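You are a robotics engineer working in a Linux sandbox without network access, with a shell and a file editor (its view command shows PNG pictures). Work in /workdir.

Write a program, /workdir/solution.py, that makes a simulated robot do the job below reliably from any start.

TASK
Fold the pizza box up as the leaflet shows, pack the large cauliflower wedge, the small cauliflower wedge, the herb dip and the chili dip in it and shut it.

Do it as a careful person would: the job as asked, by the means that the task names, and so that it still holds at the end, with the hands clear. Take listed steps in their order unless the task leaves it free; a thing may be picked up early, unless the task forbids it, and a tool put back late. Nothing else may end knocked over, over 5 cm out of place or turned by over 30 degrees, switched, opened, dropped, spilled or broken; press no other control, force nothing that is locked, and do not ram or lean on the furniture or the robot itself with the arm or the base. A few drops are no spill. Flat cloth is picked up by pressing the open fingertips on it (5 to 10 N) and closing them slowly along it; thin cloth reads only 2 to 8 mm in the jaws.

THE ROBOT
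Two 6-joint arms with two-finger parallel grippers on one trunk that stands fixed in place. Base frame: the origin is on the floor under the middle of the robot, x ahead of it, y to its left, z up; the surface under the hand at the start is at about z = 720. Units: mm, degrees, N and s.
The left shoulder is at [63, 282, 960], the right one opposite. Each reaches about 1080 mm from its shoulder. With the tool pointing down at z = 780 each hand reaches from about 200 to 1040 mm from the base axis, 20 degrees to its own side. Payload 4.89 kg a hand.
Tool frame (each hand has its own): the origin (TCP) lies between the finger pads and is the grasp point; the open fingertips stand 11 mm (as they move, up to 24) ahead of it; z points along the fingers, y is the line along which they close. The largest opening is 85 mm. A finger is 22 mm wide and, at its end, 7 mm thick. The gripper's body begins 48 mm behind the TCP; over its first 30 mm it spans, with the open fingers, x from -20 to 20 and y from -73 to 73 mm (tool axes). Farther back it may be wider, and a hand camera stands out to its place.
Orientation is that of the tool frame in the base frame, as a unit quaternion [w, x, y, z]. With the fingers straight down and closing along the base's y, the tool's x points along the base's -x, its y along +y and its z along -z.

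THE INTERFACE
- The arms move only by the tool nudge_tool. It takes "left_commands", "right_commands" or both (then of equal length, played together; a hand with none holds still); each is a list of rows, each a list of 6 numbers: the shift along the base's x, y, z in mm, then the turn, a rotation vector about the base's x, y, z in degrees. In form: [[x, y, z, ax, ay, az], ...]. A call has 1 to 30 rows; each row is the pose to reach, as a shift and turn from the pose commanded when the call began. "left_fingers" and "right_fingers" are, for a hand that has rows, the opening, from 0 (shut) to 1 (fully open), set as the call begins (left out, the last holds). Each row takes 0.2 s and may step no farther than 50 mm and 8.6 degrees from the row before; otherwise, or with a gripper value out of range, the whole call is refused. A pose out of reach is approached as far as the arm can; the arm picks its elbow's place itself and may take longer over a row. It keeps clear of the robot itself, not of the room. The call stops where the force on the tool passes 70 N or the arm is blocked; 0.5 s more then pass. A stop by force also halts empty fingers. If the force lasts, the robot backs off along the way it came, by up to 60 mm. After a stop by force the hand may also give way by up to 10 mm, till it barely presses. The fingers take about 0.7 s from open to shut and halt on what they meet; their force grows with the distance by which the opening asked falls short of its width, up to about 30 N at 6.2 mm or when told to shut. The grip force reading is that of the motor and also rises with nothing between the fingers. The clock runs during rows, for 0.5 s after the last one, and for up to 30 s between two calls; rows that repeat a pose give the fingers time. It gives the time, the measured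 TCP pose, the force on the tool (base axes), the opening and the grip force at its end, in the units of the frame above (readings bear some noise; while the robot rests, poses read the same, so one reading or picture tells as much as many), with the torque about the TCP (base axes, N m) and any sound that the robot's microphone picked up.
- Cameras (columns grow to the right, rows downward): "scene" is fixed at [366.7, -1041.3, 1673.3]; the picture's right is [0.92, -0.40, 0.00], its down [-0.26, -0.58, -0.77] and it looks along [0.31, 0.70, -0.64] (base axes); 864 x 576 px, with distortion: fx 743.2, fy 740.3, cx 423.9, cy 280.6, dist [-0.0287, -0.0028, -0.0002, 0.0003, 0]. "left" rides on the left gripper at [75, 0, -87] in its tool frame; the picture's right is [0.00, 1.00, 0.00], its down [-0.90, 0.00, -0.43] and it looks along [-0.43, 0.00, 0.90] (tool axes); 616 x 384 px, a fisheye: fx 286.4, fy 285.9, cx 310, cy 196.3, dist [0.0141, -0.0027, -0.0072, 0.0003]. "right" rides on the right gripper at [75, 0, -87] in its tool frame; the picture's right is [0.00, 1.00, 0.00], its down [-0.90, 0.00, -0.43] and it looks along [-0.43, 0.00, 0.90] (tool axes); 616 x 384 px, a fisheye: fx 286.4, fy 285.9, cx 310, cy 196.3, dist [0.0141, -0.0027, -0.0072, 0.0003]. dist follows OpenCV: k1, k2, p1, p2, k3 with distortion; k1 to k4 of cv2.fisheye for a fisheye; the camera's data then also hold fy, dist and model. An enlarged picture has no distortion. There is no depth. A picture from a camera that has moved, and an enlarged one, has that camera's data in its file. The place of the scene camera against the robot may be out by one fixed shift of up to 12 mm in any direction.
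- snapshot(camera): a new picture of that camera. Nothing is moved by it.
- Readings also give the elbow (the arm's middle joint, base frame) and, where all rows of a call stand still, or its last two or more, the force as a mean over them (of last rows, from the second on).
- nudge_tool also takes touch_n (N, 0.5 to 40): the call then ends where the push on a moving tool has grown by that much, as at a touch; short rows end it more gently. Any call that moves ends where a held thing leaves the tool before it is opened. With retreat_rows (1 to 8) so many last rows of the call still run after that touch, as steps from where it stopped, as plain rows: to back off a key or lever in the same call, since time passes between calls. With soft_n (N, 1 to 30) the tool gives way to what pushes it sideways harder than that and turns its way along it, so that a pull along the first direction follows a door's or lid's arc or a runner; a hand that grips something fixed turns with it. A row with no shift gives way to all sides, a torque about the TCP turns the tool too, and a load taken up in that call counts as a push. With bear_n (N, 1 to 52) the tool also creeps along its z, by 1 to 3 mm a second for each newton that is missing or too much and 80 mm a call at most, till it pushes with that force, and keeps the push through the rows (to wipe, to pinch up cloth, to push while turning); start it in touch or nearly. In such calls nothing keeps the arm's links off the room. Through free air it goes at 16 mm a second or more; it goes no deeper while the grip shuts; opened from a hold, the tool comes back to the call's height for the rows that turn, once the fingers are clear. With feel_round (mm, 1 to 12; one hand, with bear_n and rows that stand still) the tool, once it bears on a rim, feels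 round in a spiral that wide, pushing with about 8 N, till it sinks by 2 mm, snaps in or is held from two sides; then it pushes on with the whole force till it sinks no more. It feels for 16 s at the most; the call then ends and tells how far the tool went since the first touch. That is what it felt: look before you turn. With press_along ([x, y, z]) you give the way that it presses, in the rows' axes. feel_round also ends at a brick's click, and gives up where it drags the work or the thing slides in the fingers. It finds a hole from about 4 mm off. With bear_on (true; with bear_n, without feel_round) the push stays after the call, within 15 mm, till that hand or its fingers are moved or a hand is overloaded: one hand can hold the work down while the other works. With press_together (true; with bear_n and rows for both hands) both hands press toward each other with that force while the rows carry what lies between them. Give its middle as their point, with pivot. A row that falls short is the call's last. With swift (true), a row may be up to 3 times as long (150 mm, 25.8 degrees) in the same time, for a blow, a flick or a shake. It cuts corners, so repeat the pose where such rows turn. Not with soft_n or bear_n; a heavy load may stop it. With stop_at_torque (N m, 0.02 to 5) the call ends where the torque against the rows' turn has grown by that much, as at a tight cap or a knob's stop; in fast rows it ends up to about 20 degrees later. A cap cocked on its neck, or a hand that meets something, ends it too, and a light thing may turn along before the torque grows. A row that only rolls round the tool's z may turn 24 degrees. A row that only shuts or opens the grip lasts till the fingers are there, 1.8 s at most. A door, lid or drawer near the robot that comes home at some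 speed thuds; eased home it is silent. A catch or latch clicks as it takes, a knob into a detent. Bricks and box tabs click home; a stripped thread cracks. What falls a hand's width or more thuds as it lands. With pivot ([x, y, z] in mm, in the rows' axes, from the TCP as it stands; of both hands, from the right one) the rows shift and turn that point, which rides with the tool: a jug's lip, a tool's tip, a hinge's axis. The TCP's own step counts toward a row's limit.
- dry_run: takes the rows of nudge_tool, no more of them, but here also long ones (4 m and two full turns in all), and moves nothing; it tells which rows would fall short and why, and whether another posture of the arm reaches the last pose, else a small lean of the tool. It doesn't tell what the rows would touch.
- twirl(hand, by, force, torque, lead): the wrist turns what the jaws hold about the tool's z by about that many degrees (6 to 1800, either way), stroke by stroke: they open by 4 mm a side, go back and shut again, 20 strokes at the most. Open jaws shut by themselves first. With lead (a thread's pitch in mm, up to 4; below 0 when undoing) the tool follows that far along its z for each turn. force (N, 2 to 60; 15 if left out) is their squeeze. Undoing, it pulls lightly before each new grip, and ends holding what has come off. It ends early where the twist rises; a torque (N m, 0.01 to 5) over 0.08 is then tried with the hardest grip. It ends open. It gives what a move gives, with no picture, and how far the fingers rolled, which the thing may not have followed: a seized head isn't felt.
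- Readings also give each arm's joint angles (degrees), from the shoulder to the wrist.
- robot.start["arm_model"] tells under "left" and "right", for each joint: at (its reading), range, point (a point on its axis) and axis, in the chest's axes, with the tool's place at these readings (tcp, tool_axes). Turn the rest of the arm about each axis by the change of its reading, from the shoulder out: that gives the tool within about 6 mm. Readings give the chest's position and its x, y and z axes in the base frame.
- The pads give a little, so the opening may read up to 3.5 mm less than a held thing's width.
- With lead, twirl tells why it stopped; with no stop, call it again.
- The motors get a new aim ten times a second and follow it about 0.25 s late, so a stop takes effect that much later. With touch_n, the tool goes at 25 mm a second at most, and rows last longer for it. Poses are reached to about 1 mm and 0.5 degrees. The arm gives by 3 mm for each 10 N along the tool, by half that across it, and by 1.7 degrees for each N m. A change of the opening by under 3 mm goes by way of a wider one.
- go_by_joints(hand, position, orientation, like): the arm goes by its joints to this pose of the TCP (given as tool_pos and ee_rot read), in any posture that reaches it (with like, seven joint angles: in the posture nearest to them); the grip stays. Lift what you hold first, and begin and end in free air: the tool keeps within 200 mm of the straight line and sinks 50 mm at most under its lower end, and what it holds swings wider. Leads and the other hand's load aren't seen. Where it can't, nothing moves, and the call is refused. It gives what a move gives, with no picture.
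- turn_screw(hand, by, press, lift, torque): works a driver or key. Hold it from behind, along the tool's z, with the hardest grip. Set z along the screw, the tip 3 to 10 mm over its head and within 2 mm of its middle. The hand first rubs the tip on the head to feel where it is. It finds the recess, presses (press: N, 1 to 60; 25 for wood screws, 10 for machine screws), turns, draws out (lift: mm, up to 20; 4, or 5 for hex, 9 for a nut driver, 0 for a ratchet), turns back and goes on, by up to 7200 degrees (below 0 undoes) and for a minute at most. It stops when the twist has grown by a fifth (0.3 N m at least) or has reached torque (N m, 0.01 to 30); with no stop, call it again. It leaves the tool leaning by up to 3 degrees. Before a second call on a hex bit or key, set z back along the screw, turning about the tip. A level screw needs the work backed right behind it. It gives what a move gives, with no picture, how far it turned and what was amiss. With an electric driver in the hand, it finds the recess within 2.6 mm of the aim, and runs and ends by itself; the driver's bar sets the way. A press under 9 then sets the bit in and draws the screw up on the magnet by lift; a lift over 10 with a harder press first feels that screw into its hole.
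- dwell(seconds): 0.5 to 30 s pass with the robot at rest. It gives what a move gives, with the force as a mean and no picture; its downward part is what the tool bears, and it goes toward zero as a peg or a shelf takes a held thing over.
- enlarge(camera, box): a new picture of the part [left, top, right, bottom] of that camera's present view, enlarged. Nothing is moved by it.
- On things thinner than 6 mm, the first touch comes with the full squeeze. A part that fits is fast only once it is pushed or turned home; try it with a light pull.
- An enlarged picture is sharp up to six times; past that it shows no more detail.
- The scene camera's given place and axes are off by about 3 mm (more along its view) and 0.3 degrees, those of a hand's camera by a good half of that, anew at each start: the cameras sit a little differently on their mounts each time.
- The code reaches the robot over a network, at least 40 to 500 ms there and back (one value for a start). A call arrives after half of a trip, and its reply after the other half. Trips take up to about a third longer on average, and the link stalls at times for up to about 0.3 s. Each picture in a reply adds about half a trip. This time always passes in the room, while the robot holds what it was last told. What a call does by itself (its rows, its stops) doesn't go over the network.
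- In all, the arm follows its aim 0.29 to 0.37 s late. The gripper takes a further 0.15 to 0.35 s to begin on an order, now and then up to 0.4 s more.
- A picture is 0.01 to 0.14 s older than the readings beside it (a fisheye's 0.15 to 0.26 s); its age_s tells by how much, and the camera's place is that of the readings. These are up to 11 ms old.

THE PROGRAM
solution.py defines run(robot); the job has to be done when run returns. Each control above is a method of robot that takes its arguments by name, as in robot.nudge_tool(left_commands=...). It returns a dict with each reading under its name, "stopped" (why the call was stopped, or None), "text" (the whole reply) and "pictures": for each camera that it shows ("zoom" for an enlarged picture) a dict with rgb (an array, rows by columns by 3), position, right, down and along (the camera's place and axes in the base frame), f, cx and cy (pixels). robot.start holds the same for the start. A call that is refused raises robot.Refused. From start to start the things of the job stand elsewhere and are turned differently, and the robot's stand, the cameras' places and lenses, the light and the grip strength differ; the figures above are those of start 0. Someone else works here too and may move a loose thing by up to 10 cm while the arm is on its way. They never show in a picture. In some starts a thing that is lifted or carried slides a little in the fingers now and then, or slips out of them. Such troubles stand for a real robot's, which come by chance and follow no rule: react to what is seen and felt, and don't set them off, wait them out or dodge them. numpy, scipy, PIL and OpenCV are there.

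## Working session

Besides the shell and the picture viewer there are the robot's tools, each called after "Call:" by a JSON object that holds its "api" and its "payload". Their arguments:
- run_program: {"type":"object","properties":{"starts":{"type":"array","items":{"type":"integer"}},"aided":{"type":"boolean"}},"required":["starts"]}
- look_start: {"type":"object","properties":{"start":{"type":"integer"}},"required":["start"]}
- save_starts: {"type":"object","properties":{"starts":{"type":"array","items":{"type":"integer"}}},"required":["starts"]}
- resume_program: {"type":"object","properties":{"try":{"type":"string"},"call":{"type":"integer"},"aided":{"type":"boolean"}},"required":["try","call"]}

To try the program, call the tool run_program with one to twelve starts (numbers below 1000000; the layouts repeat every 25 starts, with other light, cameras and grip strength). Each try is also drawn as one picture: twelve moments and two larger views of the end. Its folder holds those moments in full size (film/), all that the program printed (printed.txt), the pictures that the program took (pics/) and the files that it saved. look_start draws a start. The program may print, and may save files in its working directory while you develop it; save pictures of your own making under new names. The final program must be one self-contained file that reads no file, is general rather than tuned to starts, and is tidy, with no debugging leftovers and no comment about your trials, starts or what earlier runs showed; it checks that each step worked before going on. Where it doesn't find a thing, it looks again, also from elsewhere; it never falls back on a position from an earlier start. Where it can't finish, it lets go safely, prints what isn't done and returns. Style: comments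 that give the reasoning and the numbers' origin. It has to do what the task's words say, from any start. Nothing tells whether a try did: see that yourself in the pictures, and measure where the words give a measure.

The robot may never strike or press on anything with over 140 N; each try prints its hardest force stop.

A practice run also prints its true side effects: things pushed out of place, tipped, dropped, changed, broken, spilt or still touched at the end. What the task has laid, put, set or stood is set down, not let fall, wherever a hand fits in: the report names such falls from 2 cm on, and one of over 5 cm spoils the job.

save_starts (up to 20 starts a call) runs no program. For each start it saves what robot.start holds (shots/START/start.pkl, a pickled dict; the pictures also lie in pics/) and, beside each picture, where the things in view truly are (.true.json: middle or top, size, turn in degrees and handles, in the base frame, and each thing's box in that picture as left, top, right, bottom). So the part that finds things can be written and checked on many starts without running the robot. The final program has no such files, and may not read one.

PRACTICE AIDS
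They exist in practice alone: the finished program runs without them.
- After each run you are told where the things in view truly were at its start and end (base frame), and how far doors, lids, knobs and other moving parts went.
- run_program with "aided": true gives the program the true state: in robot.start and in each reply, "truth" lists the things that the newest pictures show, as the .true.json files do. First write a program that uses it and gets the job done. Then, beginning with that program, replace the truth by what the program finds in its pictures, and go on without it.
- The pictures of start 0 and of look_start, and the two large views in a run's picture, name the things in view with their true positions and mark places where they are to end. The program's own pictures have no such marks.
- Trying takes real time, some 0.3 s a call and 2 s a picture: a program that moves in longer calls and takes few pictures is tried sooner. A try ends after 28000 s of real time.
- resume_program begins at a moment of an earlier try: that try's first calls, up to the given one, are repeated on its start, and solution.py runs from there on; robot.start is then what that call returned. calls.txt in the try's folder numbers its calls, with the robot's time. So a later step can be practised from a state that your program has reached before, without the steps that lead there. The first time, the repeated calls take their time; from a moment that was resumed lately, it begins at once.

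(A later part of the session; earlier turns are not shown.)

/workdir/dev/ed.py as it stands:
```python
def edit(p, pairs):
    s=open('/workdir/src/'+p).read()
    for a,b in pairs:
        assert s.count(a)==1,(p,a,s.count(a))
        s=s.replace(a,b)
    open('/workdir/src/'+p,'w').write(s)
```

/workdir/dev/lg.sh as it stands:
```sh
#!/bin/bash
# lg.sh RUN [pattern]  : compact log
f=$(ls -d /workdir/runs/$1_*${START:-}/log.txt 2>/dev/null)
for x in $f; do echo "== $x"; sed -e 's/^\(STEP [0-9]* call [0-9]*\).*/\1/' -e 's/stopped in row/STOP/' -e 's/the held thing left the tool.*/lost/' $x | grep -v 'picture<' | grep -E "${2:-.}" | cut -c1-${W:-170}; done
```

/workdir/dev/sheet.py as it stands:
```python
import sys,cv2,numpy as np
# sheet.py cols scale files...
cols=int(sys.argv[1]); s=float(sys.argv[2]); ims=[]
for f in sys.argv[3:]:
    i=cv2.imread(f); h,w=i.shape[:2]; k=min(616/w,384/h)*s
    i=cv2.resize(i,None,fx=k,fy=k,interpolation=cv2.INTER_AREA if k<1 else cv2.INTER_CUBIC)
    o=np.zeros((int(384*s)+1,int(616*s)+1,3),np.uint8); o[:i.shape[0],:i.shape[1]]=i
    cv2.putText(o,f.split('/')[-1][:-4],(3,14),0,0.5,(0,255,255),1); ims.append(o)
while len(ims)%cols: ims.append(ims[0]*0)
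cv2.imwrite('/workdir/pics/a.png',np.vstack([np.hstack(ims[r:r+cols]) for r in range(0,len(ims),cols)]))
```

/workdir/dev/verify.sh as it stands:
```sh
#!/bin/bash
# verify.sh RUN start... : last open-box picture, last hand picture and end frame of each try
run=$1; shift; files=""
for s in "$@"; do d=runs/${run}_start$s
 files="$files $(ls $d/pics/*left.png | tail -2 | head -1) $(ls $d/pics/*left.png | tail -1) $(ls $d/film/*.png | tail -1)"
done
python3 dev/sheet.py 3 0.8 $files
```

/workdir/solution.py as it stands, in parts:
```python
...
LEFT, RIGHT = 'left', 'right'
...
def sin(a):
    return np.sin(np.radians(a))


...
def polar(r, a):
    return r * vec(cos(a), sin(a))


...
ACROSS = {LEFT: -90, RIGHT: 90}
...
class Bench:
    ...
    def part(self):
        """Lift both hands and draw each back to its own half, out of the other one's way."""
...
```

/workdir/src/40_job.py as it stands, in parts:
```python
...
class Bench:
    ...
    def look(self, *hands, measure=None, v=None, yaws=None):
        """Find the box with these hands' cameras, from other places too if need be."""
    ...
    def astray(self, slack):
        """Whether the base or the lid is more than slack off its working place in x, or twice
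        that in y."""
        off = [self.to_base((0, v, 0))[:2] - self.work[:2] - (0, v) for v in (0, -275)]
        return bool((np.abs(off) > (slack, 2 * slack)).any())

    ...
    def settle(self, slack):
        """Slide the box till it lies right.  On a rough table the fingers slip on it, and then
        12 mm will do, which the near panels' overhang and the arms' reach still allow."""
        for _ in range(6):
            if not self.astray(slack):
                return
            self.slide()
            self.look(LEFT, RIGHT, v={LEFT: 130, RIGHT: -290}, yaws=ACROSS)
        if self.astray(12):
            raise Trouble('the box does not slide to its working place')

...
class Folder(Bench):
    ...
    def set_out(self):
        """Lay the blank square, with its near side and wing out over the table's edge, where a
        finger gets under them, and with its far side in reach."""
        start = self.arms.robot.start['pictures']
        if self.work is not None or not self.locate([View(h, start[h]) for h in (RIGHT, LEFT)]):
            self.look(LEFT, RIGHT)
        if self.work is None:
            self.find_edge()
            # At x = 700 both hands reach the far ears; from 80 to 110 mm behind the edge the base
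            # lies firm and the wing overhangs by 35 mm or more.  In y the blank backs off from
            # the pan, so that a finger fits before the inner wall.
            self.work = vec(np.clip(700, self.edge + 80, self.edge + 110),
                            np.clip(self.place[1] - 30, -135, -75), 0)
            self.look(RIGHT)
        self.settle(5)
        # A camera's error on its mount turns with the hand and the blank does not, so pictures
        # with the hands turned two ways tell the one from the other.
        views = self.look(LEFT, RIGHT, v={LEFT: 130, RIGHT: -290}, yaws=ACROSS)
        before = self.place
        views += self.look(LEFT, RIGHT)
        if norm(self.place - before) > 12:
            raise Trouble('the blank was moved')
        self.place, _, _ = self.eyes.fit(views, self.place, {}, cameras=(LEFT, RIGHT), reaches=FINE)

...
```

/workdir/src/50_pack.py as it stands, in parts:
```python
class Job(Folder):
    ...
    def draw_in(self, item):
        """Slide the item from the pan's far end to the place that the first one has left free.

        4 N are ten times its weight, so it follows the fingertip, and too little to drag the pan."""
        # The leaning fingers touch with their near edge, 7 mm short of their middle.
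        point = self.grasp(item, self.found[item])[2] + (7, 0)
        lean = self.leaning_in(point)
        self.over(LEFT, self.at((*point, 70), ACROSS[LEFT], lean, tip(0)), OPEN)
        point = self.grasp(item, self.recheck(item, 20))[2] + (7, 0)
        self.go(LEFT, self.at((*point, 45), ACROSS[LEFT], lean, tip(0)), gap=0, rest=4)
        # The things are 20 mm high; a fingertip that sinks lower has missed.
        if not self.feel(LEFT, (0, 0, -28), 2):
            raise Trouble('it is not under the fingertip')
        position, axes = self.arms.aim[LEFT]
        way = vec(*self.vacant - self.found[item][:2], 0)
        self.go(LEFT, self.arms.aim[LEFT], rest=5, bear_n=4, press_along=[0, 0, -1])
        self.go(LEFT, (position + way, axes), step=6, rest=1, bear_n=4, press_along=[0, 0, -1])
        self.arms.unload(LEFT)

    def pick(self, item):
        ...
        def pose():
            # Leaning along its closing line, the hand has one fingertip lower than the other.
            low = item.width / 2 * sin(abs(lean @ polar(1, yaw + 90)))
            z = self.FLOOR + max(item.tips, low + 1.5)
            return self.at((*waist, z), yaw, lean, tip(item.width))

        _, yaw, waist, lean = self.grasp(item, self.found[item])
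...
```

Call:
{"api": "resume_program", "payload": {"try": "067_start19", "call": 252, "aided": true}}

```text
start 19: the program ran to its end; ended at 721 s after 32 calls; force stops 0; side effects: none; picture: runs/069_start19/film.png
truly, at the start (base frame, mm): pizza box middle [814.0, -38.0, 721.0], turned 174.0 degrees; large cauliflower wedge middle [979.0, 245.0, 734.0], turned -110.0 degrees; pizza box inside top [814.0, -40.0, 723.0], turned 174.0 degrees; small cauliflower wedge middle [1061.0, 212.0, 734.0], turned 70.0 degrees; herb dip middle [904.0, 315.0, 734.0], turned -110.0 degrees; chili dip middle [876.0, 239.0, 734.0], turned -110.0 degrees; door lever middle [539.0, 622.0, 1021.0], turned to -0.0 degrees (shut 0.0, open 40.0); pizza box right back ear middle [671.0, -156.0, 721.0], turned to 0.0 degrees (shut 90.0, open 0.0); pizza box right side middle [686.0, -24.0, 721.0], turned to 0.0 degrees (shut 90.0, open 0.0); pizza box right lid wing middle [666.0, -290.0, 721.0], turned to 0.0 degrees (shut 90.0, open 0.0); pizza box back wall middle [799.0, -172.0, 721.0], turned to -0.0 degrees (shut 90.0, open 0.0); pizza box right front ear middle [701.0, 108.0, 721.0], turned to -0.0 degrees (shut 90.0, open 0.0); door middle [250.0, 622.0, 999.0], turned to 0.0 degrees (shut 0.0, open 100.0); pizza box lid middle [785.0, -300.0, 721.0], turned to 0.0 degrees (shut 90.0, open 0.0)
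truly, at the end (base frame, mm): pizza box middle [724.0, -74.0, 721.0], turned 180.0 degrees; large cauliflower wedge middle [689.0, -44.0, 733.0], turned -90.0 degrees; pizza box inside top [724.0, -76.0, 723.0], turned 180.0 degrees; small cauliflower wedge middle [763.0, -48.0, 733.0], turned 91.0 degrees; herb dip middle [904.0, 316.0, 734.0], turned -110.0 degrees; chili dip middle [875.0, 239.0, 734.0], turned -110.0 degrees; pizza box wall top middle [724.0, 30.0, 776.0], turned to 94.5 degrees (shut 90.0, open 0.0); pizza box lid flap middle [723.0, -449.0, 747.0], turned to 61.5 degrees (shut 90.0, open 0.0); pizza box inner wall middle [724.0, 26.0, 749.0], turned to 84.7 degrees (shut 90.0, open 0.0); pizza box front wall middle [724.0, 33.0, 749.0], turned to 89.5 degrees (shut 90.0, open 0.0); pizza box left side middle [825.0, -74.0, 749.0], turned to 89.8 degrees (shut 90.0, open 0.0); pizza box right side middle [622.0, -74.0, 749.0], turned to 89.7 degrees (shut 90.0, open 0.0); pizza box left front ear middle [796.0, 29.0, 749.0], turned to 89.6 degrees (shut 90.0, open 0.0); pizza box right front ear middle [652.0, 30.0, 749.0], turned to 89.6 degrees (shut 90.0, open 0.0); pizza box left lid wing middle [819.0, -341.0, 746.0], turned to 93.8 degrees (shut 90.0, open 0.0); pizza box right back ear middle [651.0, -179.0, 749.0], turned to 86.8 degrees (shut 90.0, open 0.0)
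truly, parts that move: door lever turns from 0 (shut) to 40 (open) degrees: -0 at the start, -0 to -0 on the way, -0 at the end; pizza box right back ear turns from 90 (shut) to 0 (open) degrees: 0 at the start, -27.9 to 146.9 on the way, 86.8 at the end; pizza box right side turns from 90 (shut) to 0 (open) degrees: 0 at the start, 0 to 146.9 on the way, 89.7 at the end; pizza box right lid wing turns from 90 (shut) to 0 (open) degrees: 0 at the start, 0 to 158.1 on the way, 93.8 at the end; pizza box back wall turns from 90 (shut) to 0 (open) degrees: -0 at the start, -1.5 to 90.4 on the way, 0 at the end; pizza box right front ear turns from 90 (shut) to 0 (open) degrees: -0 at the start, -27.9 to 146.1 on the way, 89.6 at the end; door turns from 0 (shut) to 100 (open) degrees: 0 at the start, 0 to 0 on the way, 0 at the end; pizza box lid turns from 90 (shut) to 0 (open) degrees: 0 at the start, -0.2 to 20.1 on the way, 1.4 at the end
ok
```

```bash
cd /workdir
ls runs | tail -4; W=190 dev/lg.sh 069
```

```text
066_start19
067_start19
067_start44
069_start19
== /workdir/runs/069_start19/log.txt
STEP 7 call 252
#253 659s look<look_in<pack L[0.6 20.1 235.5] e[0.6 0.1 0.5] F[0.1 -0.4 0.2] g85.3 
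      TRUE box [724.0, -74.0, 721.0] 0 tilt 0 | FW=89.5 IW=84.7 LBE=86.0 LFE=89.6 LLW=93.8 LS=89.8 LF=61.5 RFE=89.6 RS=89.8 WT=94.5 large c([689.0, -44.0, 733.0], -90.0, 0) small c([1061.0, 
      SEEN  [724.5 -72.6  -0.2] [266 273] flap=62 wing-=96 wing+=95
#255 664s survey<pack L[130.1 410.3 249.4] e[0.1 0.3 -0.6] F[0.5 -0.1 -0.1] g85.3 
      TRUE box [724.0, -74.0, 721.0] 0 tilt 0 | Ld=1.4 RBE=86.8 RLW=93.8 small s([974.0, 246.0, 725.0], -110.0, 0)
      SPOT small c [1060.3  210.2   66. ] 0.79
      SPOT herb di [904.4 314.2   0. ] 0.87
      SPOT chili d [876.5 236.2   0. ] 0.85
#257 668s over<draw_in<pack L[335.1 297.9 90.6] e[-0.5 0.3 0.2] F[-1.1 -0.  0.3] g85.3 
#258 670s wait<recheck<draw_in gL85.3 gR85.2
      TRUE box [724.0, -74.0, 721.0] 0 tilt 0 | 
      SPOT small c [1062.3  212.2   70. ] 0.89
#260 672s draw_in<pack L[336.1 300.1 64.7] e[-0.7 0.2 -0.7] F[-0.3 -0.4 1.4] g0.0 
#261 675s feel<draw_in<pack L[336.4 299.7 47.4] e[-0.2 -0.2 10.1] F[0.5 0.6 0.6] g0.0 TOUCH
#262 677s draw_in<pack L[336.4 299.6 47.2] e[-0.2 -0.3 -0.2] F[-1.6 -1.  4.6] g0.0 
#263 681s draw_in<pack L[254.2 328.7 47. ] e[0.2 -1. -0.4] F[1.1 -0.4 3.1] g0.0 
#264 683s unload<draw_in<pack L[253.9 329.7 52.1] e[-0.1 -0. -2.9] F[0. -0.1 -0.2] g0.0 
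#265 684s rise<survey<pack L[254.4 329. 117.2] e[0.4 -0.7 -2.8] F[-0.8 -0. -0.7] g0.0 
#266 687s survey<pack L[130.7 410.2 248.2] e[0.7 0.2 -1.8] F[-0.2 -0.5 -0.1] g85.1 
      TRUE box [724.0, -74.0, 721.0] 0 tilt 0 |  small c([980.0, 242.0, 734.0], 70.0, 0) herb di([904.0, 316.0, 734.0], -110.0, 0) chili d([875.0, 239.0, 734.0], -110.0, 0)
      SPOT small c [980.5 241.8  68.5] 0.88
      SPOT herb di [904.4 314.2   0. ] 0.88
      SPOT chili d [874.7 236.2   0. ] 0.85
#268 690s over<pick<pack L[256.2 327.5 117.9] e[-0.8 0.1 -2. ] F[0.2 0.3 -0.1] g85.1 
#269 692s wait<recheck<pick gL85.1 gR85.2
      TRUE box [724.0, -74.0, 721.0] 0 tilt 0 | 
      SPOT small c [982.5 242.8  68.5] 0.88
#271 695s pick<pack L[258.4 328.9 55.1] e[-0.5 0.5 -0.8] F[1.8 -0.7 0.3] g56.6 
#272 696s wait<recheck<pick gL56.6 gR85.2
      TRUE box [724.0, -74.0, 721.0] 0 tilt 0 | 
      SPOT small c [981.5 241.8  68.5] 0.84
#274 699s pick<pack L[258.8 327.6 29.3] e[-0.1 -0.8 -0.6] F[0.1 -0.4 -0.5] g56.6 
#275 702s grip<pick<pack L[258.6 327.6 30.2] e[-0.3 -0.6 0.5] F[-0.2 0.5 0.9] g41.4 
#276 706s carry<pack L[37.4 197.6 71.2] e[-0.6 0.6 -0.2] F[-0.7 1.4 -0.6] g41.4 
      TRUE box [724.0, -74.0, 721.0] 0 tilt 0 |  small c([763.0, 111.0, 775.0], 91.0, 7)
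      SEEN  [724.7 -73.8  -0.1] [294 298] flap=63 wing-=94 wing+=94
#278 710s carry<pack L[38.2 38.1 109.7] e[0.2 0.1 0.3] F[-0.3 -0.8 -0.2] g41.4 
#279 712s set_down<pack L[38.2 37.9 52.5] e[0.2 -0.1 0.1] F[-0.6 0.1 0. ] g41.4 
#280 714s set_down<pack L[38.4 37.6 31.7] e[0.4 -0.4 12.3] F[-0.1 -0.5 0.1] g41.4 TOUCH
#281 716s grip<set_down<pack L[38.4 37.6 31.7] e[0.4 -0.4 -0. ] F[0.2 -0.3 -0.9] g49.3 
#282 718s set_down<pack L[38.5 38.2 111.9] e[0.4 0.3 0.2] F[-1.4 -1.3 -0.1] g49.3 
#283 720s look<look_in<pack L[-0.6 19.3 235.4] e[-0.6 -0.7 0.4] F[0.1 -0.4 0.7] g85.5 
      TRUE box [724.0, -74.0, 721.0] 0 tilt 0 |  small c([763.0, -48.0, 733.0], 91.0, 0)
      SEEN  [724.5 -72.8  -0.2] [270 282] flap=59 wing-=96 wing+=94
      SPOT small c [764.6 -48.9  90. ] 0.78
STEP 8 call 284
```

```bash
cd /workdir && python3 - <<'EOF'
import sys; sys.path.insert(0,'dev')
from ed import edit
edit('50_pack.py',[
('''            # Leaning along its closing line, the hand has one fingertip lower than the other.
            low = item.width / 2 * sin(abs(lean @ polar(1, yaw + 90)))
            z = self.FLOOR + max(item.tips, low + 1.5)
''','''            # Leaning along its closing line, the hand has one fingertip lower than the other.
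            # That one's outer corner lies 14 mm out: 7 of room and 7 of thickness.
            low = (item.width / 2 + 14) * sin(abs(lean @ polar(1, yaw + 90)))
            z = self.FLOOR + max(item.tips, low + 1)
'''),
('''        4 N are ten times its weight, so it follows the fingertip, and too little to drag the pan."""
''','''        Under 4 N, many times its weight, it follows the fingertip, and the pan still stays."""
'''),
])
edit('40_job.py',[
('''            self.look(LEFT, RIGHT, v={LEFT: 130, RIGHT: -290}, yaws=ACROSS)
        if self.astray(12)''','''            self.look(LEFT, RIGHT, v={RIGHT: -290}, yaws=ACROSS)
        if self.astray(12)'''),
('''views = self.look(LEFT, RIGHT, v={LEFT: 130, RIGHT: -290}, yaws=ACROSS)''','''views = self.look(LEFT, RIGHT, v={RIGHT: -290}, yaws=ACROSS)'''),
])
EOF
python3 dev/clear.py 067_start19 067_start44; python3 dev/build.py final; md5sum solution.py; diff dev/final_v1.py solution.py; awk 'length>100' solution.py | head; python3 -m pyflakes solution.py 2>&1 | head
```

```text
== 067_start19 2022 2022
(3, 'front_lock<front') 15 #135 [ 68. 103.  37.] [-66.  97. 107.]
(3, 'feel<front_lock<front') 20 #136 [ 68. 103.  37.] [-66.  97.  89.]
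(3, 'bear<front_lock<front') 19 #139 [ 68. 103.  37.] [-66.  97.  72.]
(3, 'grip<front_lock<front') 21 #138 [ 68. 103.  37.] [-66.  97.  84.]
(3, 'unload<front_lock<front') 19 #141 [ 68. 103.  37.] [-66.  97.  68.]
(3, 'rise<part<front') 18 #142 [ 68. 104.  79.] [-66.  97. 105.]
(3, 'part<front') 35 #143 [ 68. 108. 120.] [-66.  54. 120.]
(4, 'carry_lid<back_up') 31 #181 [ 0. 54. 26.] [ -0.   4. 281.]
== 067_start44 2055 2055
(3, 'front_lock<front') 14 #136 [ 68. 103.  37.] [-66.  97. 107.]
(3, 'feel<front_lock<front') 19 #137 [ 68. 103.  37.] [-66.  96.  89.]
(3, 'bear<front_lock<front') 18 #140 [ 68. 103.  37.] [-66.  96.  65.]
(3, 'grip<front_lock<front') 18 #141 [ 68. 103.  37.] [-66.  96.  65.]
(3, 'unload<front_lock<front') 18 #144 [ 68. 103.  37.] [-66.  96.  66.]
(3, 'rise<part<front') 18 #145 [ 68. 104.  79.] [-66.  96. 104.]
(3, 'part<front') 35 #146 [ 68. 108. 120.] [-66.  54. 120.]
(4, 'carry_lid<back_up') 31 #184 [-0. 53. 26.] [ -0.   4. 281.]
f70873005b0eea339bfb3ca4478b52fb  solution.py
559a560,561
> # v from which each hand sees its half of the blank; 290 mm apart, the wrists turn freely.
> HALF = {LEFT: 130, RIGHT: -160}
602c604,605
<         916 mm out, of which 16 are kept in hand.  A degree of lean shifts the wrist by 4.5 mm."""
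---
>         916 mm out, of which 16 are kept in hand.  A degree of lean gains 4.5 mm at first and less
>         later on, as the wrist's last link tilts too."""
605c608,609
<         return lean - polar(max(0, short) / 4.5, heading(away) - self.place[2])
---
>         more = np.interp(short, (0, 90, 124, 148), (0, 20, 30, 40))
>         return lean - polar(more, heading(away) - self.place[2])
643a648,656
>     def part(self):
>         """Lift both hands and draw each back to its own half, out of the other one's way."""
>         self.rise((LEFT, RIGHT))
>         back = {hand: HALF[hand] - self.where(hand, vec(0, 0, 0))[1] for hand in HALF}
>         paths = {hand: [self.shifted(hand, 0, by, 0)] for hand, by in back.items()
>                  if by * np.sign(HALF[hand]) > 10}
>         if paths:
>             self.arms.move(paths, slack=150)
> 
655c668
<             v = 130 if hand == LEFT else -160
---
>             v = HALF[hand]
750c763
<             self.look(LEFT, RIGHT, v={LEFT: 130, RIGHT: -290}, yaws=ACROSS)
---
>             self.look(LEFT, RIGHT, v={RIGHT: -290}, yaws=ACROSS)
763c776
<             self.rise((LEFT, RIGHT))
---
>             self.part()
765c778
<             aside = min(-160, v - 135) if other == RIGHT else None
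---
>             aside = min(HALF[RIGHT], v - 135) if other == RIGHT else None
801c814
<         views = self.look(LEFT, RIGHT, v={LEFT: 130, RIGHT: -290}, yaws=ACROSS)
---
>         views = self.look(LEFT, RIGHT, v={RIGHT: -290}, yaws=ACROSS)
1024c1037,1038
<             return self.at((u, v, z), 0, (-15, -10), tip(0))
---
>             """The lean keeps the right wrist 15 mm off the left hand's camera and wrist."""
>             return self.at((u, v, z), 0, (-15, -12), tip(0))
1053a1068
>         self.part()
1124a1140
>         self.vacant = None  # (x, y) on the pan from which the first item was taken
1244a1261,1279
>     def draw_in(self, item):
>         """Slide the item from the pan's far end to the place that the first one has left free.
> 
>         Under 4 N, many times its weight, it follows the fingertip, and the pan still stays."""
>         # The leaning fingers touch with their near edge, 7 mm short of their middle.
>         point = self.grasp(item, self.found[item])[2] + (7, 0)
>         lean = self.leaning_in(point)
>         self.over(LEFT, self.at((*point, 70), ACROSS[LEFT], lean, tip(0)), OPEN)
>         point = self.grasp(item, self.recheck(item, 20))[2] + (7, 0)
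>         self.go(LEFT, self.at((*point, 45), ACROSS[LEFT], lean, tip(0)), gap=0, rest=4)
>         # The things are 20 mm high; a fingertip that sinks lower has missed.
>         if not self.feel(LEFT, (0, 0, -28), 2):
>             raise Trouble('it is not under the fingertip')
>         position, axes = self.arms.aim[LEFT]
>         way = vec(*self.vacant - self.found[item][:2], 0)
>         self.go(LEFT, self.arms.aim[LEFT], rest=5, bear_n=4, press_along=[0, 0, -1])
>         self.go(LEFT, (position + way, axes), step=6, rest=1, bear_n=4, press_along=[0, 0, -1])
>         self.arms.unload(LEFT)
> 
1250,1251c1285,1287
<             low = item.width / 2 * sin(abs(lean @ polar(1, yaw + 90)))
<             z = self.FLOOR + max(item.tips, low + 1.5)
---
>             # That one's outer corner lies 14 mm out: 7 of room and 7 of thickness.
>             low = (item.width / 2 + 14) * sin(abs(lean @ polar(1, yaw + 90)))
>             z = self.FLOOR + max(item.tips, low + 1)
1327a1364,1368
>         # Far out the hand must lean, and from about 10 degrees on its upper fingertip barely
>         # reaches below the thing's top.
>         if self.vacant is not None and norm(self.leaning_in(place[:2])) > 10:
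>             self.draw_in(item)
>             self.survey(item)
1332c1373,1374
<         del self.found[item]
---
>         source = self.found.pop(item)[:2]
>         self.vacant = source if self.vacant is None else self.vacant
1440c1482
<         """Put back what is carried, open the hands and lift them clear."""
---
>         """Put back what is carried, open the hands and take them clear."""
1456c1498
<         self.rise((LEFT, RIGHT))
---
>         self.part()
python3.13: No module named pyflakes
```

```bash
cd /workdir && cp solution.py dev/final_v2.py
```

```text
(no output)
```

Call:
{"api": "run_program", "payload": {"starts": [119,100,117,113,101,102,103,104,105,106,107,108]}}

```text
start 119: the program ran to its end; ended at 771 s after 362 calls; force stops 0; side effects: none; picture: runs/070_start119/film.png
truly, at the start (base frame, mm): pizza box middle [814.0, -38.0, 721.0], turned 174.0 degrees; large cauliflower wedge middle [979.0, 245.0, 734.0], turned -110.0 degrees; pizza box inside top [814.0, -40.0, 723.0], turned 174.0 degrees; small cauliflower wedge middle [1061.0, 212.0, 734.0], turned 70.0 degrees; herb dip middle [904.0, 315.0, 734.0], turned -110.0 degrees; chili dip middle [876.0, 239.0, 734.0], turned -110.0 degrees; door lever middle [539.0, 622.0, 1021.0], turned to -0.0 degrees (shut 0.0, open 40.0); pizza box right back ear middle [671.0, -156.0, 721.0], turned to 0.0 degrees (shut 90.0, open 0.0); pizza box right side middle [686.0, -24.0, 721.0], turned to 0.0 degrees (shut 90.0, open 0.0); pizza box right lid wing middle [666.0, -290.0, 721.0], turned to 0.0 degrees (shut 90.0, open 0.0); pizza box right front ear middle [701.0, 108.0, 721.0], turned to -0.0 degrees (shut 90.0, open 0.0); pizza box back wall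 middle [799.0, -172.0, 721.0], turned to -0.0 degrees (shut 90.0, open 0.0); door middle [250.0, 622.0, 999.0], turned to 0.0 degrees (shut 0.0, open 100.0); pizza box lid middle [785.0, -300.0, 721.0], turned to 0.0 degrees (shut 90.0, open 0.0); pizza box front wall middle [829.0, 95.0, 721.0], turned to -0.0 degrees (shut 90.0, open 0.0); pizza box wall top middle [832.0, 126.0, 721.0], turned to -0.0 degrees (shut 90.0, open 0.0)
truly, at the end (base frame, mm): pizza box wall top middle [733.0, 35.0, 776.0], turned to 93.6 degrees (shut 90.0, open 0.0); pizza box lid flap middle [733.0, 27.0, 751.0], turned to 87.0 degrees (shut 90.0, open 0.0); pizza box front wall middle [733.0, 38.0, 749.0], turned to 89.5 degrees (shut 90.0, open 0.0); pizza box inner wall middle [733.0, 31.0, 749.0], turned to 85.7 degrees (shut 90.0, open 0.0); pizza box back wall middle [727.0, -176.0, 749.0], turned to 87.8 degrees (shut 90.0, open 0.0); pizza box lid middle [730.0, -76.0, 775.0], turned to 92.8 degrees (shut 90.0, open 0.0); pizza box left side middle [832.0, -72.0, 749.0], turned to 89.6 degrees (shut 90.0, open 0.0); pizza box right lid wing middle [635.0, -69.0, 753.0], turned to 93.6 degrees (shut 90.0, open 0.0); pizza box right side middle [629.0, -65.0, 749.0], turned to 89.6 degrees (shut 90.0, open 0.0); small sheet pan middle [974.0, 246.0, 725.0], turned -110.0 degrees; pizza box leaflet middle [1161.0, -136.0, 853.0], turned -102.0 degrees
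truly, parts that move: door lever turns from 0 (shut) to 40 (open) degrees: -0 at the start, -0 to -0 on the way, -0 at the end; pizza box right back ear turns from 90 (shut) to 0 (open) degrees: 0 at the start, -27.9 to 147.5 on the way, 89.5 at the end; pizza box right side turns from 90 (shut) to 0 (open) degrees: 0 at the start, 0 to 146.9 on the way, 89.6 at the end; pizza box right lid wing turns from 90 (shut) to 0 (open) degrees: 0 at the start, 0 to 159.1 on the way, 93.6 at the end; pizza box right front ear turns from 90 (shut) to 0 (open) degrees: -0 at the start, -27.9 to 148.6 on the way, 89.6 at the end; pizza box back wall turns from 90 (shut) to 0 (open) degrees: -0 at the start, -1.8 to 90.5 on the way, 87.8 at the end; door turns from 0 (shut) to 100 (open) degrees: 0 at the start, 0 to 0 on the way, 0 at the end; pizza box lid turns from 90 (shut) to 0 (open) degrees: 0 at the start, -0.2 to 92.8 on the way, 92.8 at the end
Could not lay the blank out: the box is not to be seen in the shape it should have.
The box is folded, packed and shut.

start 100: the program ran to its end; ended at 854 s after 376 calls; force stops 0; side effects: none; picture: runs/070_start100/film.png
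truly, at the start (base frame, mm): pizza box middle [728.0, -59.0, 721.0], turned 179.0 degrees; large cauliflower wedge middle [940.0, 280.0, 734.0], turned -74.0 degrees; pizza box inside top [728.0, -61.0, 723.0], turned 179.0 degrees; small cauliflower wedge middle [1025.0, 302.0, 734.0], turned 106.0 degrees; herb dip middle [837.0, 293.0, 734.0], turned -74.0 degrees; chili dip middle [859.0, 214.0, 734.0], turned -74.0 degrees; pizza box back wall middle [726.0, -193.0, 721.0], turned to -0.0 degrees (shut 90.0, open 0.0); pizza box right back ear middle [597.0, -191.0, 721.0], turned to 0.0 degrees (shut 90.0, open 0.0); pizza box lid middle [725.0, -322.0, 721.0], turned to 0.0 degrees (shut 90.0, open 0.0); pizza box right lid wing middle [606.0, -325.0, 721.0], turned to 0.0 degrees (shut 90.0, open 0.0); pizza box right side middle [599.0, -58.0, 721.0], turned to 0.0 degrees (shut 90.0, open 0.0); pizza box left back ear middle [855.0, -193.0, 721.0], turned to 0.0 degrees (shut 90.0, open 0.0); pizza box left lid wing middle [844.0, -327.0, 721.0], turned to 0.0 degrees (shut 90.0, open 0.0); pizza box lid flap middle [724.0, -447.0, 721.0], turned to 0.0 degrees (shut 90.0, open 0.0); pizza box left side middle [857.0, -60.0, 721.0], turned to 0.0 degrees (shut 90.0, open 0.0); pizza box front wall middle [729.0, 75.0, 721.0], turned to -0.0 degrees (shut 90.0, open 0.0)
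truly, at the end (base frame, mm): pizza box wall top middle [660.0, 22.0, 776.0], turned to 94.5 degrees (shut 90.0, open 0.0); pizza box lid flap middle [660.0, 13.0, 752.0], turned to 87.1 degrees (shut 90.0, open 0.0); pizza box front wall middle [660.0, 25.0, 749.0], turned to 89.5 degrees (shut 90.0, open 0.0); pizza box inner wall middle [660.0, 18.0, 749.0], turned to 84.8 degrees (shut 90.0, open 0.0); pizza box back wall middle [660.0, -190.0, 749.0], turned to 87.7 degrees (shut 90.0, open 0.0); pizza box lid middle [660.0, -89.0, 776.0], turned to 92.7 degrees (shut 90.0, open 0.0); pizza box left lid wing middle [755.0, -85.0, 754.0], turned to 93.7 degrees (shut 90.0, open 0.0); pizza box left side middle [761.0, -82.0, 749.0], turned to 89.7 degrees (shut 90.0, open 0.0); pizza box right back ear middle [587.0, -185.0, 749.0], turned to 89.5 degrees (shut 90.0, open 0.0); pizza box right lid wing middle [564.0, -85.0, 754.0], turned to 94.2 degrees (shut 90.0, open 0.0); pizza box right side middle [558.0, -82.0, 749.0], turned to 89.7 degrees (shut 90.0, open 0.0); pizza box leaflet middle [1021.0, -322.0, 853.0], turned -93.0 degrees; small sheet pan middle [935.0, 277.0, 725.0], turned -74.0 degrees
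truly, parts that move: pizza box back wall turns from 90 (shut) to 0 (open) degrees: -0 at the start, -1.6 to 90.5 on the way, 87.7 at the end; pizza box right back ear turns from 90 (shut) to 0 (open) degrees: 0 at the start, -27.9 to 146.5 on the way, 89.5 at the end; pizza box lid turns from 90 (shut) to 0 (open) degrees: 0 at the start, -0.2 to 92.7 on the way, 92.7 at the end; pizza box right lid wing turns from 90 (shut) to 0 (open) degrees: 0 at the start, 0 to 160.3 on the way, 94.2 at the end; pizza box right side turns from 90 (shut) to 0 (open) degrees: 0 at the start, 0 to 146.7 on the way, 89.7 at the end; pizza box left back ear turns from 90 (shut) to 0 (open) degrees: 0 at the start, -44.2 to 146.3 on the way, 89.5 at the end; pizza box left lid wing turns from 90 (shut) to 0 (open) degrees: 0 at the start, 0 to 159.3 on the way, 93.7 at the end; pizza box lid flap turns from 90 (shut) to 0 (open) degrees: 0 at the start, 0 to 105.1 on the way, 87.1 at the end
The box is folded, packed and shut.

start 117: the program ran to its end; ended at 848 s after 359 calls; force stops 0; side effects: none; picture: runs/070_start117/film.png
truly, at the start (base frame, mm): pizza box middle [768.0, -71.0, 721.0], turned 169.0 degrees; large cauliflower wedge middle [914.0, 214.0, 734.0], turned -104.0 degrees; pizza box inside top [768.0, -73.0, 723.0], turned 169.0 degrees; small cauliflower wedge middle [999.0, 190.0, 734.0], turned 76.0 degrees; herb dip middle [832.0, 276.0, 734.0], turned -104.0 degrees; chili dip middle [812.0, 197.0, 734.0], turned -104.0 degrees; pizza box right back ear middle [616.0, -177.0, 721.0], turned to 0.0 degrees (shut 90.0, open 0.0); pizza box right side middle [642.0, -46.0, 721.0], turned to 0.0 degrees (shut 90.0, open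 0.0); pizza box back wall middle [743.0, -203.0, 721.0], turned to -0.0 degrees (shut 90.0, open 0.0); pizza box right lid wing middle [600.0, -310.0, 721.0], turned to 0.0 degrees (shut 90.0, open 0.0); door lever middle [489.0, 622.0, 1021.0], turned to -0.0 degrees (shut 0.0, open 40.0); pizza box lid middle [718.0, -330.0, 721.0], turned to 0.0 degrees (shut 90.0, open 0.0); pizza box right front ear middle [667.0, 84.0, 721.0], turned to -0.0 degrees (shut 90.0, open 0.0); pizza box front wall middle [794.0, 61.0, 721.0], turned to -0.0 degrees (shut 90.0, open 0.0); pizza box left back ear middle [870.0, -226.0, 721.0], turned to 0.0 degrees (shut 90.0, open 0.0); pizza box left side middle [895.0, -96.0, 721.0], turned to 0.0 degrees (shut 90.0, open 0.0)
truly, at the end (base frame, mm): pizza box inside top [707.0, -97.0, 723.0], turned 179.0 degrees; pizza box wall top middle [709.0, 8.0, 776.0], turned to 93.6 degrees (shut 90.0, open 0.0); pizza box lid flap middle [709.0, 0.0, 751.0], turned to 87.0 degrees (shut 90.0, open 0.0); pizza box front wall middle [709.0, 12.0, 749.0], turned to 89.5 degrees (shut 90.0, open 0.0); pizza box inner wall middle [709.0, 4.0, 749.0], turned to 85.6 degrees (shut 90.0, open 0.0); pizza box back wall middle [705.0, -203.0, 749.0], turned to 87.8 degrees (shut 90.0, open 0.0); pizza box lid middle [707.0, -102.0, 776.0], turned to 92.8 degrees (shut 90.0, open 0.0); pizza box left lid wing middle [802.0, -101.0, 754.0], turned to 93.8 degrees (shut 90.0, open 0.0); pizza box left side middle [809.0, -97.0, 749.0], turned to 89.6 degrees (shut 90.0, open 0.0); pizza box right lid wing middle [611.0, -97.0, 754.0], turned to 94.2 degrees (shut 90.0, open 0.0); pizza box right side middle [605.0, -93.0, 749.0], turned to 89.6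 degrees (shut 90.0, open 0.0); small sheet pan middle [908.0, 214.0, 725.0], turned -104.0 degrees; pizza box leaflet middle [1118.0, -276.0, 853.0], turned -74.0 degrees
truly, parts that move: pizza box right back ear turns from 90 (shut) to 0 (open) degrees: 0 at the start, -27.7 to 146.1 on the way, 89.5 at the end; pizza box right side turns from 90 (shut) to 0 (open) degrees: 0 at the start, 0 to 146.3 on the way, 89.6 at the end; pizza box back wall turns from 90 (shut) to 0 (open) degrees: -0 at the start, -1.8 to 90.5 on the way, 87.8 at the end; pizza box right lid wing turns from 90 (shut) to 0 (open) degrees: 0 at the start, 0 to 160 on the way, 94.2 at the end; door lever turns from 0 (shut) to 40 (open) degrees: -0 at the start, -0 to -0 on the way, -0 at the end; pizza box lid turns from 90 (shut) to 0 (open) degrees: 0 at the start, -0.2 to 92.8 on the way, 92.8 at the end; pizza box right front ear turns from 90 (shut) to 0 (open) degrees: -0 at the start, -27.7 to 146.9 on the way, 89.6 at the end; pizza box front wall turns from 90 (shut) to 0 (open) degrees: -0 at the start, -0 to 90.6 on the way, 89.5 at the end
The box is folded, packed and shut.

start 113: the program ran to its end; ended at 822 s after 375 calls; force stops 0; side effects: none; picture: runs/070_start113/film.png
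truly, at the start (base frame, mm): pizza box middle [767.0, -100.0, 721.0], turned -174.0 degrees; large cauliflower wedge middle [922.0, 273.0, 734.0], turned -63.0 degrees; pizza box inside top [767.0, -102.0, 723.0], turned -174.0 degrees; small cauliflower wedge middle [1002.0, 311.0, 734.0], turned 117.0 degrees; herb dip middle [819.0, 266.0, 734.0], turned -63.0 degrees; chili dip middle [856.0, 193.0, 734.0], turned -63.0 degrees; door lever middle [489.0, 622.0, 1021.0], turned to -0.0 degrees (shut 0.0, open 40.0); pizza box right back ear middle [653.0, -246.0, 721.0], turned to 0.0 degrees (shut 90.0, open 0.0); pizza box back wall middle [782.0, -233.0, 721.0], turned to -0.0 degrees (shut 90.0, open 0.0); pizza box right lid wing middle [678.0, -379.0, 721.0], turned to 0.0 degrees (shut 90.0, open 0.0); pizza box right side middle [638.0, -114.0, 721.0], turned to 0.0 degrees (shut 90.0, open 0.0); pizza box lid middle [796.0, -361.0, 721.0], turned to 0.0 degrees (shut 90.0, open 0.0); door middle [200.0, 622.0, 999.0], turned to 0.0 degrees (shut 0.0, open 100.0); pizza box left back ear middle [910.0, -217.0, 721.0], turned to 0.0 degrees (shut 90.0, open 0.0); pizza box left lid wing middle [915.0, -352.0, 721.0], turned to 0.0 degrees (shut 90.0, open 0.0); pizza box right front ear middle [623.0, 17.0, 721.0], turned to -0.0 degrees (shut 90.0, open 0.0)
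truly, at the end (base frame, mm): pizza box middle [707.0, -131.0, 721.0], turned -179.0 degrees; pizza box inside top [707.0, -133.0, 723.0], turned -179.0 degrees; pizza box wall top middle [705.0, -27.0, 776.0], turned to 94.4 degrees (shut 90.0, open 0.0); pizza box lid flap middle [705.0, -36.0, 752.0], turned to 87.1 degrees (shut 90.0, open 0.0); pizza box front wall middle [705.0, -24.0, 749.0], turned to 89.5 degrees (shut 90.0, open 0.0); pizza box inner wall middle [705.0, -31.0, 749.0], turned to 84.8 degrees (shut 90.0, open 0.0); pizza box back wall middle [708.0, -239.0, 749.0], turned to 87.7 degrees (shut 90.0, open 0.0); pizza box lid middle [707.0, -138.0, 776.0], turned to 92.6 degrees (shut 90.0, open 0.0); pizza box left lid wing middle [802.0, -133.0, 754.0], turned to 93.7 degrees (shut 90.0, open 0.0); pizza box left side middle [808.0, -130.0, 749.0], turned to 89.7 degrees (shut 90.0, open 0.0); pizza box right lid wing middle [611.0, -136.0, 754.0], turned to 93.2 degrees (shut 90.0, open 0.0); pizza box right side middle [605.0, -132.0, 749.0], turned to 89.7 degrees (shut 90.0, open 0.0); pizza box leaflet middle [1072.0, -149.0, 853.0], turned -86.0 degrees; small sheet pan middle [918.0, 270.0, 725.0], turned -63.0 degrees
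truly, parts that move: door lever turns from 0 (shut) to 40 (open) degrees: -0 at the start, -0 to -0 on the way, -0 at the end; pizza box right back ear turns from 90 (shut) to 0 (open) degrees: 0 at the start, -28.3 to 144.7 on the way, 89.5 at the end; pizza box back wall turns from 90 (shut) to 0 (open) degrees: -0 at the start, -0.8 to 90.5 on the way, 87.7 at the end; pizza box right lid wing turns from 90 (shut) to 0 (open) degrees: 0 at the start, 0 to 158.3 on the way, 93.2 at the end; pizza box right side turns from 90 (shut) to 0 (open) degrees: 0 at the start, 0 to 147.1 on the way, 89.7 at the end; pizza box lid turns from 90 (shut) to 0 (open) degrees: 0 at the start, -0.2 to 92.6 on the way, 92.6 at the end; door turns from 0 (shut) to 100 (open) degrees: 0 at the start, 0 to 0 on the way, 0 at the end; pizza box left back ear turns from 90 (shut) to 0 (open) degrees: 0 at the start, -26.4 to 146.6 on the way, 89.5 at the end
The box is folded, packed and shut.

start 101: the program ran to its end; ended at 722 s after 342 calls; force stops 0; side effects: none; picture: runs/070_start101/film.png
truly, at the start (base frame, mm): pizza box middle [736.0, -64.0, 721.0], turned 175.0 degrees; large cauliflower wedge middle [775.0, 293.0, 734.0], turned -76.0 degrees; pizza box inside top [736.0, -66.0, 723.0], turned 175.0 degrees; small cauliflower wedge middle [861.0, 312.0, 734.0], turned 104.0 degrees; herb dip middle [673.0, 309.0, 734.0], turned -76.0 degrees; chili dip middle [693.0, 229.0, 734.0], turned -76.0 degrees; door lever middle [489.0, 622.0, 1021.0], turned to -0.0 degrees (shut 0.0, open 40.0); pizza box right back ear middle [596.0, -184.0, 721.0], turned to 0.0 degrees (shut 90.0, open 0.0); pizza box right side middle [608.0,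 -52.0, 721.0], turned to -0.0 degrees (shut 90.0, open 0.0); pizza box right lid wing middle [594.0, -319.0, 721.0], turned to 0.0 degrees (shut 90.0, open 0.0); pizza box back wall middle [724.0, -198.0, 721.0], turned to -0.0 degrees (shut 90.0, open 0.0); small sheet pan middle [770.0, 291.0, 725.0], turned -76.0 degrees; pizza box right front ear middle [620.0, 80.0, 721.0], turned to -0.0 degrees (shut 90.0, open 0.0); pizza box lid middle [712.0, -326.0, 721.0], turned to 0.0 degrees (shut 90.0, open 0.0); door middle [200.0, 622.0, 999.0], turned to 0.0 degrees (shut 0.0, open 100.0); pizza box front wall middle [749.0, 70.0, 721.0], turned to -0.0 degrees (shut 90.0, open 0.0)
truly, at the end (base frame, mm): pizza box wall top middle [710.0, 10.0, 776.0], turned to 93.3 degrees (shut 90.0, open 0.0); pizza box lid flap middle [710.0, 2.0, 752.0], turned to 87.2 degrees (shut 90.0, open 0.0); pizza box front wall middle [710.0, 13.0, 749.0], turned to 89.5 degrees (shut 90.0, open 0.0); pizza box inner wall middle [710.0, 6.0, 749.0], turned to 85.9 degrees (shut 90.0, open 0.0); pizza box back wall middle [710.0, -201.0, 749.0], turned to 87.7 degrees (shut 90.0, open 0.0); pizza box lid middle [710.0, -101.0, 776.0], turned to 92.6 degrees (shut 90.0, open 0.0); pizza box left side middle [811.0, -94.0, 749.0], turned to 89.6 degrees (shut 90.0, open 0.0); pizza box right lid wing middle [614.0, -97.0, 754.0], turned to 93.5 degrees (shut 90.0, open 0.0); pizza box right side middle [608.0, -94.0, 749.0], turned to 89.7 degrees (shut 90.0, open 0.0); small sheet pan middle [770.0, 291.0, 725.0], turned -76.0 degrees; pizza box leaflet middle [1075.0, -126.0, 853.0], turned -95.0 degrees
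truly, parts that move: door lever turns from 0 (shut) to 40 (open) degrees: -0 at the start, -0 to -0 on the way, -0 at the end; pizza box right back ear turns from 90 (shut) to 0 (open) degrees: 0 at the start, -27.6 to 147.4 on the way, 89.5 at the end; pizza box right side turns from 90 (shut) to 0 (open) degrees: -0 at the start, -0 to 146.2 on the way, 89.7 at the end; pizza box right lid wing turns from 90 (shut) to 0 (open) degrees: 0 at the start, 0 to 159.1 on the way, 93.5 at the end; pizza box back wall turns from 90 (shut) to 0 (open) degrees: -0 at the start, -1.7 to 90.5 on the way, 87.7 at the end; pizza box right front ear turns from 90 (shut) to 0 (open) degrees: -0 at the start, -27.6 to 147.3 on the way, 89.6 at the end; pizza box lid turns from 90 (shut) to 0 (open) degrees: 0 at the start, -0.2 to 92.6 on the way, 92.6 at the end; door turns from 0 (shut) to 100 (open) degrees: 0 at the start, 0 to 0 on the way, 0 at the end
The box is folded, packed and shut.

start 102: the program ran to its end; ended at 819 s after 364 calls; force stops 0; side effects: none; picture: runs/070_start102/film.png
truly, at the start (base frame, mm): pizza box middle [724.0, -69.0, 721.0], turned -180.0 degrees; large cauliflower wedge middle [861.0, 253.0, 734.0], turned 82.0 degrees; pizza box inside top [724.0, -70.0, 723.0], turned -180.0 degrees; small cauliflower wedge middle [774.0, 267.0, 734.0], turned -98.0 degrees; herb dip middle [949.0, 201.0, 734.0], turned 82.0 degrees; chili dip middle [961.0, 282.0, 734.0], turned 82.0 degrees; pizza box right back ear middle [596.0, -202.0, 721.0], turned to 0.0 degrees (shut 90.0, open 0.0); pizza box back wall middle [725.0, -203.0, 721.0], turned to -0.0 degrees (shut 90.0, open 0.0); pizza box right side middle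 [595.0, -70.0, 721.0], turned to 0.0 degrees (shut 90.0, open 0.0); pizza box right lid wing middle [607.0, -336.0, 721.0], turned to 0.0 degrees (shut 90.0, open 0.0); small sheet pan middle [866.0, 254.0, 725.0], turned 82.0 degrees; pizza box lid middle [726.0, -332.0, 721.0], turned to 0.0 degrees (shut 90.0, open 0.0); pizza box inner wall middle [723.0, 127.0, 721.0], turned to 0.0 degrees (shut 90.0, open 0.0); pizza box left back ear middle [854.0, -200.0, 721.0], turned to 0.0 degrees (shut 90.0, open 0.0); pizza box left side middle [853.0, -68.0, 721.0], turned to 0.0 degrees (shut 90.0, open 0.0); pizza box left lid wing middle [845.0, -335.0, 721.0], turned to 0.0 degrees (shut 90.0, open 0.0)
truly, at the end (base frame, mm): pizza box inside top [655.0, -98.0, 723.0], turned 180.0 degrees; pizza box wall top middle [655.0, 7.0, 776.0], turned to 93.5 degrees (shut 90.0, open 0.0); pizza box lid flap middle [655.0, -1.0, 752.0], turned to 87.0 degrees (shut 90.0, open 0.0); pizza box front wall middle [655.0, 10.0, 749.0], turned to 89.5 degrees (shut 90.0, open 0.0); pizza box inner wall middle [655.0, 3.0, 749.0], turned to 85.8 degrees (shut 90.0, open 0.0); pizza box back wall middle [654.0, -204.0, 749.0], turned to 87.7 degrees (shut 90.0, open 0.0); pizza box lid middle [655.0, -103.0, 776.0], turned to 92.8 degrees (shut 90.0, open 0.0); pizza box left lid wing middle [750.0, -100.0, 754.0], turned to 93.3 degrees (shut 90.0, open 0.0); pizza box left side middle [756.0, -97.0, 749.0], turned to 89.6 degrees (shut 90.0, open 0.0); pizza box right lid wing middle [558.0, -100.0, 754.0], turned to 91.8 degrees (shut 90.0, open 0.0); pizza box right side middle [553.0, -96.0, 749.0], turned to 89.6 degrees (shut 90.0, open 0.0); small sheet pan middle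 [866.0, 254.0, 725.0], turned 82.0 degrees; pizza box leaflet middle [1080.0, -145.0, 853.0], turned -83.0 degrees
truly, parts that move: pizza box right back ear turns from 90 (shut) to 0 (open) degrees: 0 at the start, -27.9 to 145.8 on the way, 89.5 at the end; pizza box back wall turns from 90 (shut) to 0 (open) degrees: -0 at the start, -2.6 to 90.5 on the way, 87.7 at the end; pizza box right side turns from 90 (shut) to 0 (open) degrees: 0 at the start, 0 to 146.8 on the way, 89.6 at the end; pizza box right lid wing turns from 90 (shut) to 0 (open) degrees: 0 at the start, 0 to 156.4 on the way, 91.8 at the end; pizza box lid turns from 90 (shut) to 0 (open) degrees: 0 at the start, -0.2 to 92.8 on the way, 92.8 at the end; pizza box inner wall turns from 90 (shut) to 0 (open) degrees: 0 at the start, 0 to 108.6 on the way, 85.8 at the end; pizza box left back ear turns from 90 (shut) to 0 (open) degrees: 0 at the start, -28 to 147.4 on the way, 89.5 at the end; pizza box left side turns from 90 (shut) to 0 (open) degrees: 0 at the start, 0 to 147 on the way, 89.6 at the end
The box is folded, packed and shut.

start 103: the program ran to its end; ended at 706 s after 270 calls; force stops 0; side effects: none; picture: runs/070_start103/film.png
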